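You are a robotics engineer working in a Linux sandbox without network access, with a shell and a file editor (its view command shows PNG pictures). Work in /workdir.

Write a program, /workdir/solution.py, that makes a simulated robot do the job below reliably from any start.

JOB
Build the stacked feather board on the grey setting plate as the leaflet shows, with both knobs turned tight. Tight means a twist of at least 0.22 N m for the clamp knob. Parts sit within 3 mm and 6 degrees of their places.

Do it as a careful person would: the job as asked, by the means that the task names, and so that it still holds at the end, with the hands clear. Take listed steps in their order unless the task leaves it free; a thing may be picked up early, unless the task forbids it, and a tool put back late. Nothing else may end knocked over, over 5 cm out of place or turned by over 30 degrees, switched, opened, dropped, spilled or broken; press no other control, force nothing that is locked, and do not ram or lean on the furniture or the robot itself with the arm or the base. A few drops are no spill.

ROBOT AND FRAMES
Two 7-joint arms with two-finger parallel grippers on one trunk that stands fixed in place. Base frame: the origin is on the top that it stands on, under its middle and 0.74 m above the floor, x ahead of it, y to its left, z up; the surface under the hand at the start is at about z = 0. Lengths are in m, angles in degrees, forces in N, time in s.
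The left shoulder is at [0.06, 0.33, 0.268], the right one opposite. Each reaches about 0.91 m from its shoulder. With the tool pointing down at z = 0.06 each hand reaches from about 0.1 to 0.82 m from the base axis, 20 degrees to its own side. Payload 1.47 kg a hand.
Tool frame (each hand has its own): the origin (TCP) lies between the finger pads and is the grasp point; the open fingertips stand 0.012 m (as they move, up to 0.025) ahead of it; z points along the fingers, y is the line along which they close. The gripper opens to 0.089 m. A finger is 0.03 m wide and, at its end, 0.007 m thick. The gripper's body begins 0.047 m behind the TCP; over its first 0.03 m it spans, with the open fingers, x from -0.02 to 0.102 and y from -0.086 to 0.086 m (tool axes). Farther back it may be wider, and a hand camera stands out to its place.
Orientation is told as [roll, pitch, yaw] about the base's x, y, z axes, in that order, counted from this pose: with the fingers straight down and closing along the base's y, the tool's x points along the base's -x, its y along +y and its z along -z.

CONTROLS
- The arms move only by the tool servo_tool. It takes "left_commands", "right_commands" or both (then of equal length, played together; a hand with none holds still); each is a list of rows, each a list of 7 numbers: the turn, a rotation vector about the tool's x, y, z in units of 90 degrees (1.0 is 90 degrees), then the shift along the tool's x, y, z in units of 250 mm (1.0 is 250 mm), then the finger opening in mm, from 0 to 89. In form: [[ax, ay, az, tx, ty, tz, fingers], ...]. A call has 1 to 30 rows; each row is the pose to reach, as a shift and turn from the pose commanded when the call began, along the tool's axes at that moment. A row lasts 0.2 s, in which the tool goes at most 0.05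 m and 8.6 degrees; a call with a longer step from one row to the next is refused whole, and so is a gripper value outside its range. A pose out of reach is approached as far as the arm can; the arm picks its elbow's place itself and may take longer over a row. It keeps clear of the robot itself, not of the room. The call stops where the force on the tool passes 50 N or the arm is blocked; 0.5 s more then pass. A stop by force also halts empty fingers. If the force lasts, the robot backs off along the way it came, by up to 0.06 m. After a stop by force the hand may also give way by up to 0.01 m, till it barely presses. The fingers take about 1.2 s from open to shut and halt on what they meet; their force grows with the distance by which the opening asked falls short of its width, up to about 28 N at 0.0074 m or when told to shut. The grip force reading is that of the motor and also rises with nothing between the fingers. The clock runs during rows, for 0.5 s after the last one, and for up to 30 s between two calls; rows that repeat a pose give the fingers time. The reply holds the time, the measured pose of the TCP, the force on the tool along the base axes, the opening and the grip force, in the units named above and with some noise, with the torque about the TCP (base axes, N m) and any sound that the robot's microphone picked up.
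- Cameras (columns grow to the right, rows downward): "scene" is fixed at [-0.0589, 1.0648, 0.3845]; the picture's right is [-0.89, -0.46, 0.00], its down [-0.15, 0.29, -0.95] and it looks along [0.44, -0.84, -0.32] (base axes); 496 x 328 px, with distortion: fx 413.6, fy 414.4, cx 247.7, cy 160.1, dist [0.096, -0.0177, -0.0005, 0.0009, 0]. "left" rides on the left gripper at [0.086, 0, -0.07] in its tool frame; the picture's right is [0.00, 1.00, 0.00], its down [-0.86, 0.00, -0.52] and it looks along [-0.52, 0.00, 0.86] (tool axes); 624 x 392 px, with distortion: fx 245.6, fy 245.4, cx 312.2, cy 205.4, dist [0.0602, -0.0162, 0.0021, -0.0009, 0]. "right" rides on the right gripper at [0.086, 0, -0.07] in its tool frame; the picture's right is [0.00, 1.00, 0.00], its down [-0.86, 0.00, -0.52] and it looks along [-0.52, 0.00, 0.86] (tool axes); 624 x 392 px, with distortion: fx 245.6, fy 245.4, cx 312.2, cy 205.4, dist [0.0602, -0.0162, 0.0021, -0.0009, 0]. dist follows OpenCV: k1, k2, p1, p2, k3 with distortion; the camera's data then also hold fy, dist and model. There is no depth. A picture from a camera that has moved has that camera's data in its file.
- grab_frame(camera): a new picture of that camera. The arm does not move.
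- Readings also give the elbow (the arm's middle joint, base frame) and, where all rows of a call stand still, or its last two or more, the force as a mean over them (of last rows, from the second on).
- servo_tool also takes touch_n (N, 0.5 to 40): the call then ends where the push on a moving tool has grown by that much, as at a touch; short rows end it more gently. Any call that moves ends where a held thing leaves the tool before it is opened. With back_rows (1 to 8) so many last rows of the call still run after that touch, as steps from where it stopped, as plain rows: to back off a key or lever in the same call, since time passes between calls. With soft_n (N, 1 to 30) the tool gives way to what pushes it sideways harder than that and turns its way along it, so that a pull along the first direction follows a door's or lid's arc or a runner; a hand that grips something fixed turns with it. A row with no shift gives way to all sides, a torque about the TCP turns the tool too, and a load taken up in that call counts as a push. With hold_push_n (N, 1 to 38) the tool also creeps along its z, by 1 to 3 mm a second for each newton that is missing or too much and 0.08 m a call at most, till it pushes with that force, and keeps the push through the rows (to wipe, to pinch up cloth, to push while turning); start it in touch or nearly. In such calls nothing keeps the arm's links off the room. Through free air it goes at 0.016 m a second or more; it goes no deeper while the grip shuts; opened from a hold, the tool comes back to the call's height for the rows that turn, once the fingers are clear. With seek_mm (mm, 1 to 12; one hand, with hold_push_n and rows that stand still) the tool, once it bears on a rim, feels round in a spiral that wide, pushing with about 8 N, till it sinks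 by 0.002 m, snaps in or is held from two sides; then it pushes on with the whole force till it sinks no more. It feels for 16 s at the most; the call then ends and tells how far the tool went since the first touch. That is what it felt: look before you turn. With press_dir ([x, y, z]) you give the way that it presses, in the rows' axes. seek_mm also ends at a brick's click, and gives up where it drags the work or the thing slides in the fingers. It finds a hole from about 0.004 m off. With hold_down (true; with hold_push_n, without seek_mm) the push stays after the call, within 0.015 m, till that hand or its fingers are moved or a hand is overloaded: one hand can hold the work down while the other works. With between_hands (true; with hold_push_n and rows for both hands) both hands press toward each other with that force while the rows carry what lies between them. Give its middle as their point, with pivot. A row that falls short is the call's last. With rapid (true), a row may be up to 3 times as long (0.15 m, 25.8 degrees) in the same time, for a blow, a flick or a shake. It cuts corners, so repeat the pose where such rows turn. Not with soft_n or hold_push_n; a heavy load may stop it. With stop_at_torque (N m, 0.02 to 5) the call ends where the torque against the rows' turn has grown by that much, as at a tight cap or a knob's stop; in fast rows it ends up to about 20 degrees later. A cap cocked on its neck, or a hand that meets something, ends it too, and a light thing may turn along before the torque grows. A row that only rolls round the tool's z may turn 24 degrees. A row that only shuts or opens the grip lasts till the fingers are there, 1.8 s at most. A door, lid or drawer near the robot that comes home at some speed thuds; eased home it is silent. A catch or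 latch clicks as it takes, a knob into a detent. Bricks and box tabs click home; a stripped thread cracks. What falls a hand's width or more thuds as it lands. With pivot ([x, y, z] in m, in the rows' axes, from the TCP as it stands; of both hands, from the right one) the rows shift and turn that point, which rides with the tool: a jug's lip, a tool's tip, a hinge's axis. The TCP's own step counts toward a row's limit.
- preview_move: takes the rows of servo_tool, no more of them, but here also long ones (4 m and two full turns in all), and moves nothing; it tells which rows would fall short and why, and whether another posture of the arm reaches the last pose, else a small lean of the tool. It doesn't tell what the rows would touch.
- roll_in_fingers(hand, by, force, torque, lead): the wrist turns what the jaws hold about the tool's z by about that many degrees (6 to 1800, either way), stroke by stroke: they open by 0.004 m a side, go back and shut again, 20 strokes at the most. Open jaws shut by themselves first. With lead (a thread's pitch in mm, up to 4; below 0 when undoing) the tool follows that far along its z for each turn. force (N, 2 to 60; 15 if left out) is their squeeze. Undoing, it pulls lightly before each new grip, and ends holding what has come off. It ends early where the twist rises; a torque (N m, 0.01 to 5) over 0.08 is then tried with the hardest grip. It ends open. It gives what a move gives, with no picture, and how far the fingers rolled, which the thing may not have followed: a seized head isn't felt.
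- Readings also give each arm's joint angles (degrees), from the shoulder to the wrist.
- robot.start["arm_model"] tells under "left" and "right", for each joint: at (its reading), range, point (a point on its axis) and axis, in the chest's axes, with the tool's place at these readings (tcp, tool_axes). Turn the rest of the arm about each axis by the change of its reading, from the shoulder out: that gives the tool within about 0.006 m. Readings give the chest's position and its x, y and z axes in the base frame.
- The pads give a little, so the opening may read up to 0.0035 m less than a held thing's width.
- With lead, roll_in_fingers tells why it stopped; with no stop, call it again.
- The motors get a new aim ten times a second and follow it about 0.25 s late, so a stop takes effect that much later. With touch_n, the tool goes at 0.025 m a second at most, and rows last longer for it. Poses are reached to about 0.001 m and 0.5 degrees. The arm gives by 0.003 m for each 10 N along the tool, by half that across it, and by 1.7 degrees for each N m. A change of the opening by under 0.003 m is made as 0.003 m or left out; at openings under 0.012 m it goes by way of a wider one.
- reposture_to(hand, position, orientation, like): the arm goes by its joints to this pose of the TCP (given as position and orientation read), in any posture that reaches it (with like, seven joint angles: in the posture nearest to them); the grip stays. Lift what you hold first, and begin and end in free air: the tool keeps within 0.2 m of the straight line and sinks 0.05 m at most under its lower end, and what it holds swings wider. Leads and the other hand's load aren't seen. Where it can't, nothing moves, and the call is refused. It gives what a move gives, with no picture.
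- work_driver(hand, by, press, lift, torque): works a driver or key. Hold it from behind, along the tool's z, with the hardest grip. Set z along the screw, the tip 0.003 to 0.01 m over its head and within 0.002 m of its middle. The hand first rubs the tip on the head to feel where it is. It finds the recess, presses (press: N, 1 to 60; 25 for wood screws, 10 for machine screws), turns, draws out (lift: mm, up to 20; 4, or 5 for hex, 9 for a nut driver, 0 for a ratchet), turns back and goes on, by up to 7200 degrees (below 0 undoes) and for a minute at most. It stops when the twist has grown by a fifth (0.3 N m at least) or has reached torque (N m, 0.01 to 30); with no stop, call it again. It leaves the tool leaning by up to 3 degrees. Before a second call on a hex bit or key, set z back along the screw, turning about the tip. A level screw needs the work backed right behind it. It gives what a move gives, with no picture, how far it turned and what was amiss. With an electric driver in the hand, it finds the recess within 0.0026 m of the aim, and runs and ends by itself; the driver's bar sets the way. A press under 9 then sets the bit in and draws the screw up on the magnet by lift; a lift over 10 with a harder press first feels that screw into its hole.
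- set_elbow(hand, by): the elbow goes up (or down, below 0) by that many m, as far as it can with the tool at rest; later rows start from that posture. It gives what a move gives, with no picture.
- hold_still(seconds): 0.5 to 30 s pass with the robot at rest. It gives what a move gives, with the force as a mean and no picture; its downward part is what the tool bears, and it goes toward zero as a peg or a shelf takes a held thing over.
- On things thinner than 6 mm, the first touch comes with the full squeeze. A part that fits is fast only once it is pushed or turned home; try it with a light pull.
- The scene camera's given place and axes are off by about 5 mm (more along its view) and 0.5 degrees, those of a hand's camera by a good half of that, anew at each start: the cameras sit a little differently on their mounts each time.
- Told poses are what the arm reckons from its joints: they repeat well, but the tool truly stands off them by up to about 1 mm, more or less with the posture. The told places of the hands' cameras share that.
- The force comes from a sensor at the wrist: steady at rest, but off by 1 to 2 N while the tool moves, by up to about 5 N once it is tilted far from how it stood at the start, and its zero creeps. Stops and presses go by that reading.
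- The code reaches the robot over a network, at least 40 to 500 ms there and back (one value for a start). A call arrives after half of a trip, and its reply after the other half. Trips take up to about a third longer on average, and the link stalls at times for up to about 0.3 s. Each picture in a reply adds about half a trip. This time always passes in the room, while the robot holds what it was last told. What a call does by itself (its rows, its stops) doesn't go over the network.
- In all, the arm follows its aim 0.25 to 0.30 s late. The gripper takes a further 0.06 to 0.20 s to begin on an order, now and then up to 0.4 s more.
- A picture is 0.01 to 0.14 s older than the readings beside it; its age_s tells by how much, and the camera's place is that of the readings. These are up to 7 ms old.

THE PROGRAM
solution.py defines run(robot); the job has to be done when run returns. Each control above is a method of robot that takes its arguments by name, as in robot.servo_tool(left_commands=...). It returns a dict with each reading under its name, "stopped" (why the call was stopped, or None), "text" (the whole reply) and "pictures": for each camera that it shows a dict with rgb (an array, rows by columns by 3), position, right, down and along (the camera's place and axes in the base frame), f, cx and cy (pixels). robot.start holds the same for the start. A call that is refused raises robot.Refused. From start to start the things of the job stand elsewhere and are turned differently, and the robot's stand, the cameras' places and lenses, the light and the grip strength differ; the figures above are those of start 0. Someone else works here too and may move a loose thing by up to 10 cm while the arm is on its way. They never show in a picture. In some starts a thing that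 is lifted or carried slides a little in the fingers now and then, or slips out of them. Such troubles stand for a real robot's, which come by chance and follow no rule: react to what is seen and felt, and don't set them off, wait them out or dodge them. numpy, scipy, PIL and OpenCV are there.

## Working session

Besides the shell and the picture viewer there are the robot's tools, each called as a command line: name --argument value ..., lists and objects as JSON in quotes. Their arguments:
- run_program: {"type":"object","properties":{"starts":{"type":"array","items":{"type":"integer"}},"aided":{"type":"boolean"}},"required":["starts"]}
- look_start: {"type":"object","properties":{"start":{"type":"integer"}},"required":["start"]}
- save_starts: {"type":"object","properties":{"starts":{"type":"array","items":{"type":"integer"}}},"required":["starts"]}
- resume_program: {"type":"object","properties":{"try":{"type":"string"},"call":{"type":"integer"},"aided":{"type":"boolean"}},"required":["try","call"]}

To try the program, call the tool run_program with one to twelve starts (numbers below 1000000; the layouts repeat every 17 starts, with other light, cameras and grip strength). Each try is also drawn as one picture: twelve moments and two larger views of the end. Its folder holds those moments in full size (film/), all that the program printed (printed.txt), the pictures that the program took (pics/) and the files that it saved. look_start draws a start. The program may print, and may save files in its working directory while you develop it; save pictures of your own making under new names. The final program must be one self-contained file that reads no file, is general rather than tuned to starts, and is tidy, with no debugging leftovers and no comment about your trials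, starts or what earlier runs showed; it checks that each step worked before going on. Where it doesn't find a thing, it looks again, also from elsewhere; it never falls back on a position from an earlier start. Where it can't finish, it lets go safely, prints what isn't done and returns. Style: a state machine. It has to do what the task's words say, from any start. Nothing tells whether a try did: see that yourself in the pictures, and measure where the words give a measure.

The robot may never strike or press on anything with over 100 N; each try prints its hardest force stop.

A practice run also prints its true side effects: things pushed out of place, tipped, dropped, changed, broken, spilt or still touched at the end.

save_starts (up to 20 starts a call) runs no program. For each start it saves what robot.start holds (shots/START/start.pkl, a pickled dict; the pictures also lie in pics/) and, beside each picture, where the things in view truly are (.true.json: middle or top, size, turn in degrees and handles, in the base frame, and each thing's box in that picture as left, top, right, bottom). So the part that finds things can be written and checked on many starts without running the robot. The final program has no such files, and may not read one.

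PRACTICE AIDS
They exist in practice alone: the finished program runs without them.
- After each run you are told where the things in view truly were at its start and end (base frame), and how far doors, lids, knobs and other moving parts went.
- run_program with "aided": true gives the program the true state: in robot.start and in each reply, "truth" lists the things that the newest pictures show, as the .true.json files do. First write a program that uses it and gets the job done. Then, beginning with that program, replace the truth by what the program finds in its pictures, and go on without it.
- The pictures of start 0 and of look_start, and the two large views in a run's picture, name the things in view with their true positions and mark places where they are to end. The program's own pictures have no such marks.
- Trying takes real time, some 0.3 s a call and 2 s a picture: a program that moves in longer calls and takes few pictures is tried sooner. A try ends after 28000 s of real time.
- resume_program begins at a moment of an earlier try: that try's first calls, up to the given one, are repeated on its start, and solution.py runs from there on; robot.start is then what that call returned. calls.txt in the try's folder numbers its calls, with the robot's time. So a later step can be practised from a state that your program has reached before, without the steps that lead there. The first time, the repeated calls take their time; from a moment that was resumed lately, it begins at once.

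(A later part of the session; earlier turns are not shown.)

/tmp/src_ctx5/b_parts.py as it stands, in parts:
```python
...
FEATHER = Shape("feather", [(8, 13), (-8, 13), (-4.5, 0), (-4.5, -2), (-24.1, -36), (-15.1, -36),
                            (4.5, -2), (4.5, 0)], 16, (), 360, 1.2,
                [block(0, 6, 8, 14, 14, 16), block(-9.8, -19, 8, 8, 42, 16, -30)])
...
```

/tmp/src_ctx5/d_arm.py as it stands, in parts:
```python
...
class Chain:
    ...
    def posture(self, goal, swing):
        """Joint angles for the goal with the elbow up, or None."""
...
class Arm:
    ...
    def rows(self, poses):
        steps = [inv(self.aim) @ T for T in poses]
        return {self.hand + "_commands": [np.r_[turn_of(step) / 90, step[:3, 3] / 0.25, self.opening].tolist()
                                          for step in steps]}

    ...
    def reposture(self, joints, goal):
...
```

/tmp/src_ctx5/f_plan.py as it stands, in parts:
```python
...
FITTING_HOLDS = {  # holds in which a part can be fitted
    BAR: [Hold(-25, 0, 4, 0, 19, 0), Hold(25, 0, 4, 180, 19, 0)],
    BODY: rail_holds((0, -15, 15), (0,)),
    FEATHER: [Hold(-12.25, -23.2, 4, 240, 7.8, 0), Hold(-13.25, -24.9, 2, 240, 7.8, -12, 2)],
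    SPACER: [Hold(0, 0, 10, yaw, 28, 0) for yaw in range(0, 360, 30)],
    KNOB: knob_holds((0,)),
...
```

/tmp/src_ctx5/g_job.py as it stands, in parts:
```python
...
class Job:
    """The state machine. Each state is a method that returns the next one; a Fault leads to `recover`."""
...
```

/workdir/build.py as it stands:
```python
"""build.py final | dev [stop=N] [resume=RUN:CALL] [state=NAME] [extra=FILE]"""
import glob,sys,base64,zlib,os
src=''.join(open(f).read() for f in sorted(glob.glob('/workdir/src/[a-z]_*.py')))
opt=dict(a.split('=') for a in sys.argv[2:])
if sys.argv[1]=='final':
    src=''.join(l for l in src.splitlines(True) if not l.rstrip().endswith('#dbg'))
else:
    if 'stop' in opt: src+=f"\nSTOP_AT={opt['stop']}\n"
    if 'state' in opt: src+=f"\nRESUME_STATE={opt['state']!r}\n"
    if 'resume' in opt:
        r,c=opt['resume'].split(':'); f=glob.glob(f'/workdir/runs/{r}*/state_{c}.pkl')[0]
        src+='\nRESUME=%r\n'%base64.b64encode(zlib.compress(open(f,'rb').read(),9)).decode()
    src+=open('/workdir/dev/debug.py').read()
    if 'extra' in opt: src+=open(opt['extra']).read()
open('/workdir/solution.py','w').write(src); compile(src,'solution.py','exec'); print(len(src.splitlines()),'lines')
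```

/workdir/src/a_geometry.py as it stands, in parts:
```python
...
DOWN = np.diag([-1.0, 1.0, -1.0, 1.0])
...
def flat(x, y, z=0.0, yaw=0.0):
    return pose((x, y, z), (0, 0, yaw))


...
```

View /workdir/v/a.png

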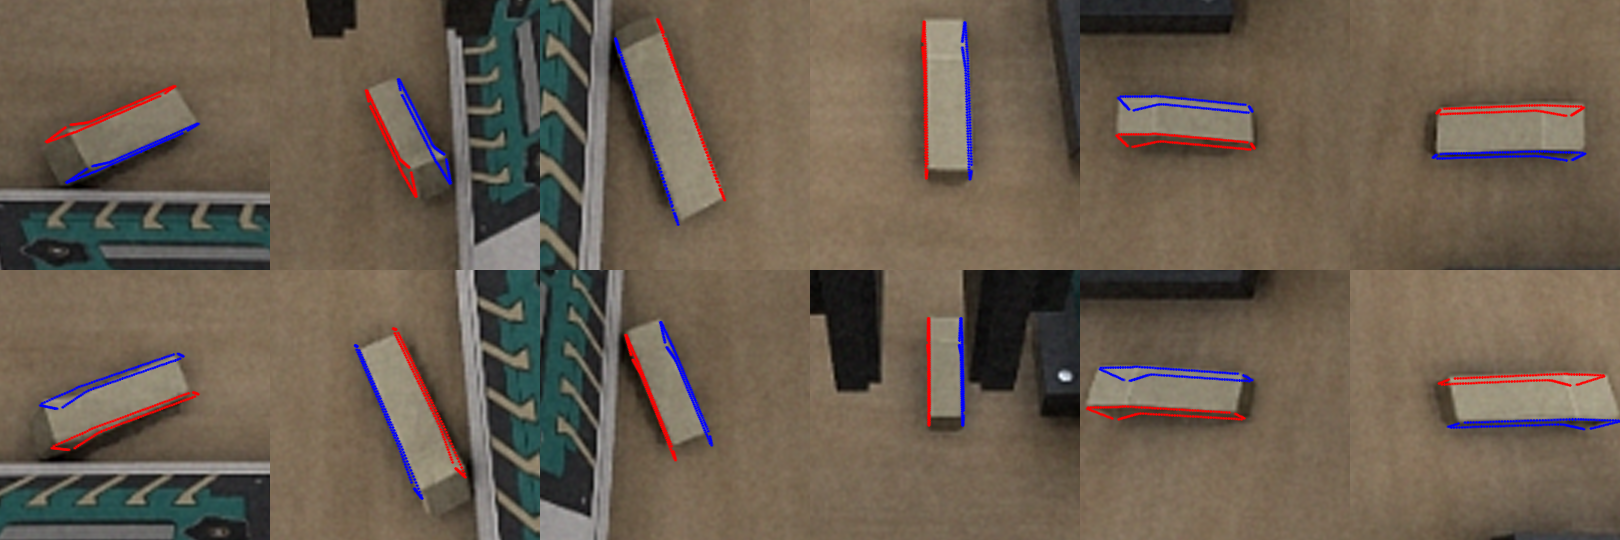

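```bash
cd /workdir; ls runs/027_start13/film | head -20; python - <<'E'
import cv2,glob,numpy as np
ims=[]
for s in (0,6,8,12,13,16):
    d=sorted(glob.glob(f'/workdir/runs/02[67]_start{s}'))[-1]
    f=sorted(glob.glob(d+'/film/*.png'))
    ims.append(cv2.resize(cv2.imread(f[-1]),(640,440)))
cv2.imwrite('/workdir/v/a.png',np.vstack([np.hstack(ims[:3]),np.hstack(ims[3:])]))
E
```

```text
00_0s.png
01_53s.png
02_112s.png
03_181s.png
04_256s.png
05_395s.png
06_550s.png
07_800s.png
08_937s.png
09_1155s.png
10_1349s.png
11_1630s.png
```

View /workdir/v/a.png

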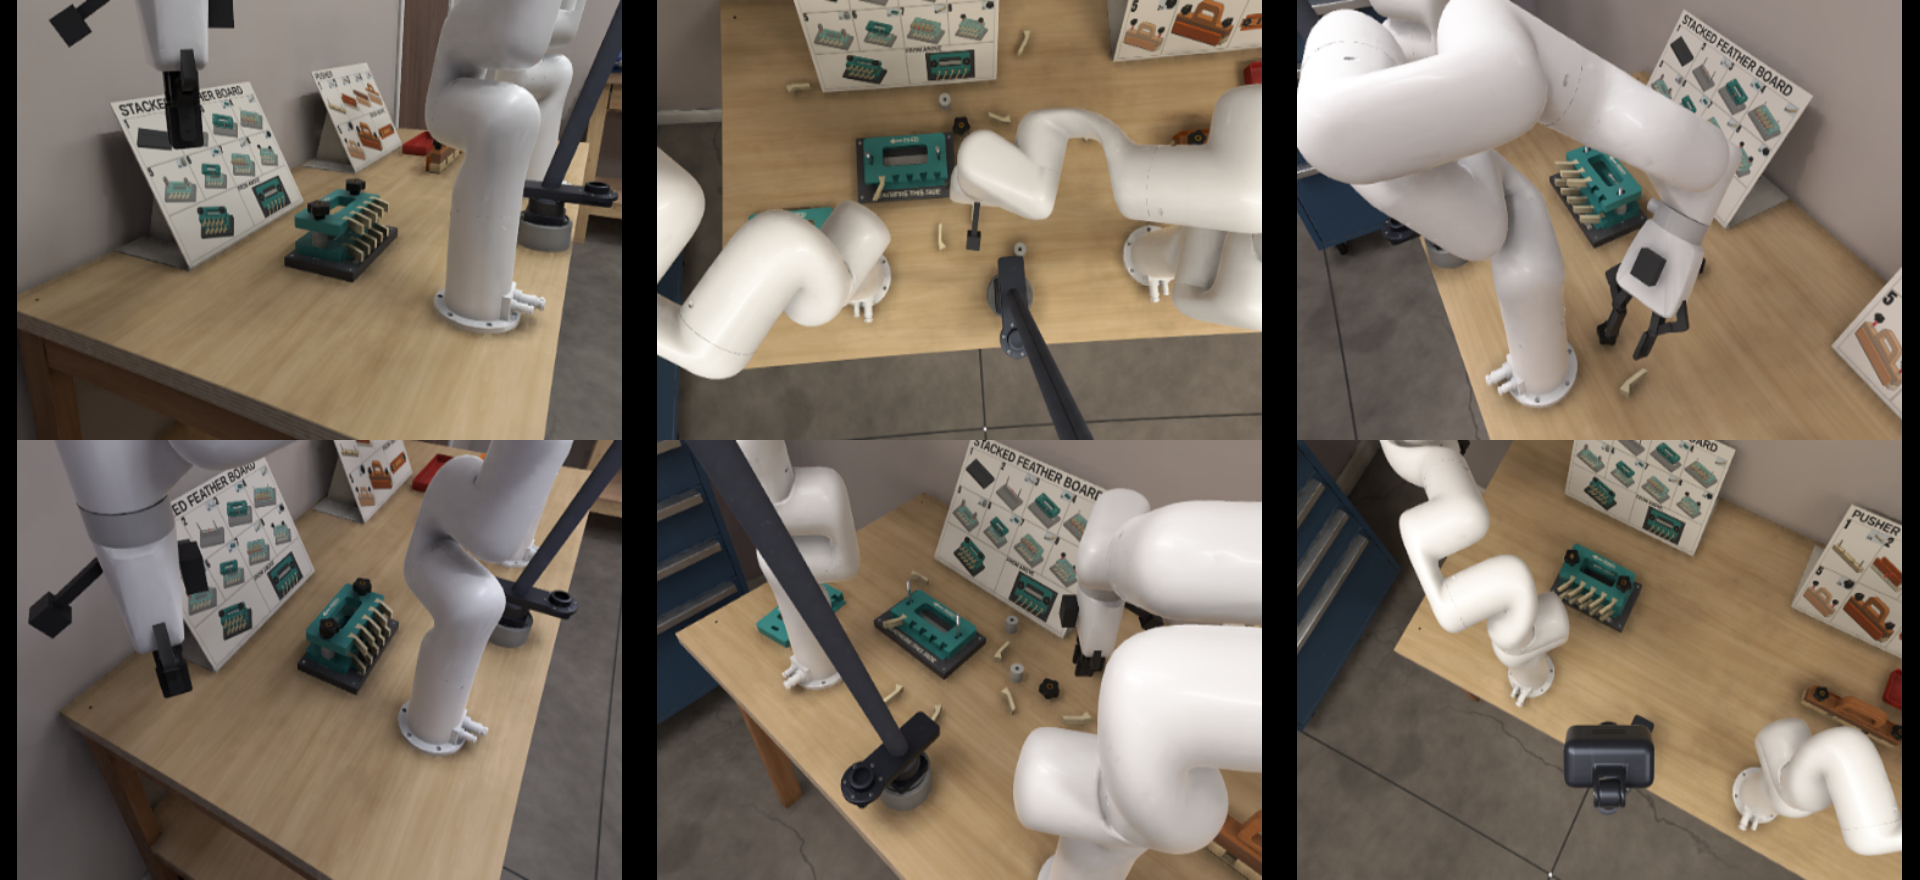

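```bash
cd /workdir; grep -n "^\[" runs/027_start13/log.txt | head -12; cat runs/028_start13/calls.txt | head -3; tail -5 runs/028_start13/calls.txt | cut -c1-100; grep -E "^RESUME_STATE" solution.py; sed -n 1,40p runs/027_start13/log.txt | cut -c1-150 | grep -v "^   see" | tail -22
```

```text
4:[choose call 39 t 80]
9:[recover call 52 t 120]
11:[choose call 61 t 136]
16:[choose call 78 t 172]
24:[choose call 102 t 221]
31:[choose call 122 t 261]
38:[choose call 145 t 309]
43:[recover call 156 t 328]
45:[choose call 165 t 343]
50:[recover call 176 t 363]
52:[choose call 185 t 379]
57:[recover call 196 t 398]
1 2.4 s reposture_to
2 5.0 s reposture_to
3 6.9 s reposture_to
154 328.2 s servo_tool
155 328.8 s preview_move
156 329.2 s preview_move
157 335.1 s servo_tool
158 336.3 s servo_tool
RESUME_STATE='exp'
   gap 18.7 [-0.03  0.04 -0.1 ]
   base [ 0.02 -0.75 -0.52] -0.0 0.41 0.88   held [-0.35  0.22] 0.22 1.00   slide [-0.66  0.21 -2.42] 2.0 1.00
   enter (0, 0) [-0.04  0.24 -4.29] [0.2 0.1 0. ] False
   level False [ 0.2  0.8 -0.2]
   check mitre bar [-0.1   0.31] 0.0 0.94 1.00
[choose call 102 t 221]
   (0, 0) body [378. 489.] left [-21. -21.   0. 148.   0.  53. -23.] gap 30 lean 0  
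   close [-0.7  -0.38] 0.1 0.76 0.84
   gap 22.0 [0.42 0.17 0.44]
   base [0.29 0.   0.3 ] 0.0 0.02 0.88   held [0.17 0.17] 0.50 0.71   slide [ 0.2   0.24 -0.5 ] 0.1 0.75
   enter (0, 0) [ 0.08  0.22 -4.06] [0.3 0.  0.1] False
   check body [-0.11  0.35] 0.2 0.85 0.99
[choose call 122 t 261]
   (0, -56.0) feather [178. -31.] right [ 67. -27.  -1. 154.  14.  49. 104.] gap 38 lean 12  
   close [-0.29  0.07] 0.4 1.00 0.82
   gap 7.9 [-0.48  0.07 -0.14]
   base [-0.06 -0.35 -0.18] 0.0 0.43 0.68   held [ 0.14 -0.42] 0.79 0.70   slide [-0.49 -0.8   1.44] 0.5 0.66
   enter (0, 0) [-0.   -0.   -4.47] [-0.3 -0.3  0.3] False
   check body [0.26 0.29] 0.5 0.38 0.92   check feather [0.25 0.63] -0.3 0.66 1.00
[choose call 145 t 309]
   (0, -24.0) feather [ 379. -161.] right [ 32. -17.   0. 145.   0.  53.  86.] gap 25 lean 0  
   close [-0.09 -0.05] -0.2 1.00 0.82
```

```bash
cd /workdir; sed -n 143,147p runs/027_start13/calls.txt; cat > dev/e1.py <<'E'

def exp(self):
    left, right = self.arms
    seat = self.seat(self.step); hold = FITTING_HOLDS[FEATHER][0]
    for bearing, r, z, sw in ((52,.42,.3,0),(52,.53,.3,0),(75,.44,.25,0),(52,.5,.3,20),(52,.5,.3,-20),(95,.42,.25,0),(40,.58,.3,0),(75,.3,.4,0),(52,.3,.4,0)):
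        goal = flat(*left.chain.base, z, bearing) @ flat(r, 0, 0, 180) @ DOWN
        j = left.chain.posture(goal, sw)
        try: left.reposture(j, goal)
        except Fault as e: print(e); continue
        out = []
        for dy in (0, 0.032):
            for h in (0.17, 0.22):
                T = flat(0, dy) @ seat @ hold.frame; T[2, 3] = h
                t = self.robot.preview_move(**right.rows([T]))['text']
                out.append('ok' if 'every row' in t else t[t.find('short by'):][:16] + ('' if 'other arm' in t else '?'))
        print(bearing, r, z, sw, left.joints.round(), out)
    raise SystemExit
Job.exp=exp
E
python build.py dev resume=027_start13:145 state=exp extra=dev/e1.py
```

```text
143 309.1 s servo_tool
144 309.6 s grab_frame
145 312.8 s reposture_to
146 314.8 s servo_tool
147 315.3 s grab_frame
1715 lines
```

resume_program --try "runs/027_start13" --call 144 --aided true

```text
start 13: the program ran to its end; ended at 334 s after 29 calls; force stops 0; side effects: none; picture: runs/029_start13/film.png
truly, at the start (base frame, m): mitre bar middle [0.423, 0.236, 0.045], turned -102.0 degrees; feather board body middle [0.125, 0.485, 0.01], turned 10.0 degrees; feather middle [0.108, 0.152, 0.008], turned -64.0 degrees; feather middle [0.175, -0.22, 0.008], turned 75.0 degrees; feather middle [0.171, -0.02, 0.008], turned -107.0 degrees; feather middle [0.355, 0.058, 0.008], turned 122.0 degrees; feather middle [0.437, -0.247, 0.008], turned -105.0 degrees; feather board body middle [0.378, 0.497, 0.01], turned 178.0 degrees; feather middle [0.13, 0.051, 0.008], turned -42.0 degrees; feather middle [0.19, 0.213, 0.008], turned -125.0 degrees; feather middle [0.26, -0.034, 0.008], turned -4.0 degrees; feather middle [0.373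, -0.149, 0.008], turned -115.0 degrees; feather middle [0.259, -0.218, 0.008], turned 57.0 degrees; spacer middle [0.428, 0.089, 0.014], turned -159.0 degrees; spacer middle [0.326, -0.005, 0.014], turned -128.0 degrees; clamp knob middle [0.338, -0.083, 0.013], turned -85.0 degrees
truly, at the end (base frame, m): mitre bar middle [0.3, 0.221, 0.053], turned -90.0 degrees; feather board body middle [0.125, 0.485, 0.01], turned 10.0 degrees; feather middle [0.108, 0.152, 0.008], turned -64.0 degrees; feather middle [0.239, 0.283, 0.029], turned -90.0 degrees; feather middle [0.355, 0.058, 0.008], turned 122.0 degrees; feather middle [0.437, -0.247, 0.008], turned -105.0 degrees; feather board body middle [0.293, 0.22, 0.028], turned -89.0 degrees; feather middle [0.13, 0.051, 0.008], turned -42.0 degrees; feather middle [0.399, 0.367, 0.008], turned 29.0 degrees; feather middle [0.26, -0.034, 0.008], turned -4.0 degrees; feather middle [0.373, -0.149, 0.008], turned -115.0 degrees; spacer middle [0.428, 0.089, 0.014], turned -159.0 degrees; spacer middle [0.326, -0.005, 0.014], turned -128.0 degrees; clamp knob middle [0.338, -0.083, 0.013], turned -85.0 degrees; clamp knob middle [0.462, -0.114, 0.013], turned 178.0 degrees; feather board leaflet middle [0.58, 0.191, 0.133], turned -90.0 degrees
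```

```bash
cd /workdir; cut -c1-200 runs/029_start13/log.txt
```

```text
52 0.42 0.3 0 [-50. -11.  -2. 117.  -0.  74.   0.] ['short by 0.012 m', 'short by 0.018 m', 'ok', 'ok']
52 0.53 0.3 0 [-49.  10.  -3.  92.   0.  78.  -0.] ['short by 0.019 m', 'short by 0.04 m ', 'short by 0.001 m', 'short by 0.032 m']
the left arm cannot go there (it found no way there; nothing moved)
52 0.5 0.3 20 [ 20.  18. -82. 100.  18.  78. -14.] ['ok', 'short by 0.022 m', 'ok', 'short by 0.026 m']
the left arm cannot go there (it found no way there; nothing moved)
the left arm cannot go there (it found no way there; nothing moved)
40 0.58 0.3 0 [-39.  21.  -1.  78.   0.  82.  -0.] ['short by 0.012 m', 'short by 0.032 m', 'short by 0.001 m', 'short by 0.026 m']
the left arm cannot go there (it found no way there; nothing moved)
52 0.3 0.4 0 [-53. -32.   0. 118.   0.  94.  -0.] ['short by 0.018 m', 'ok', 'short by 0.001 m', 'ok']
```

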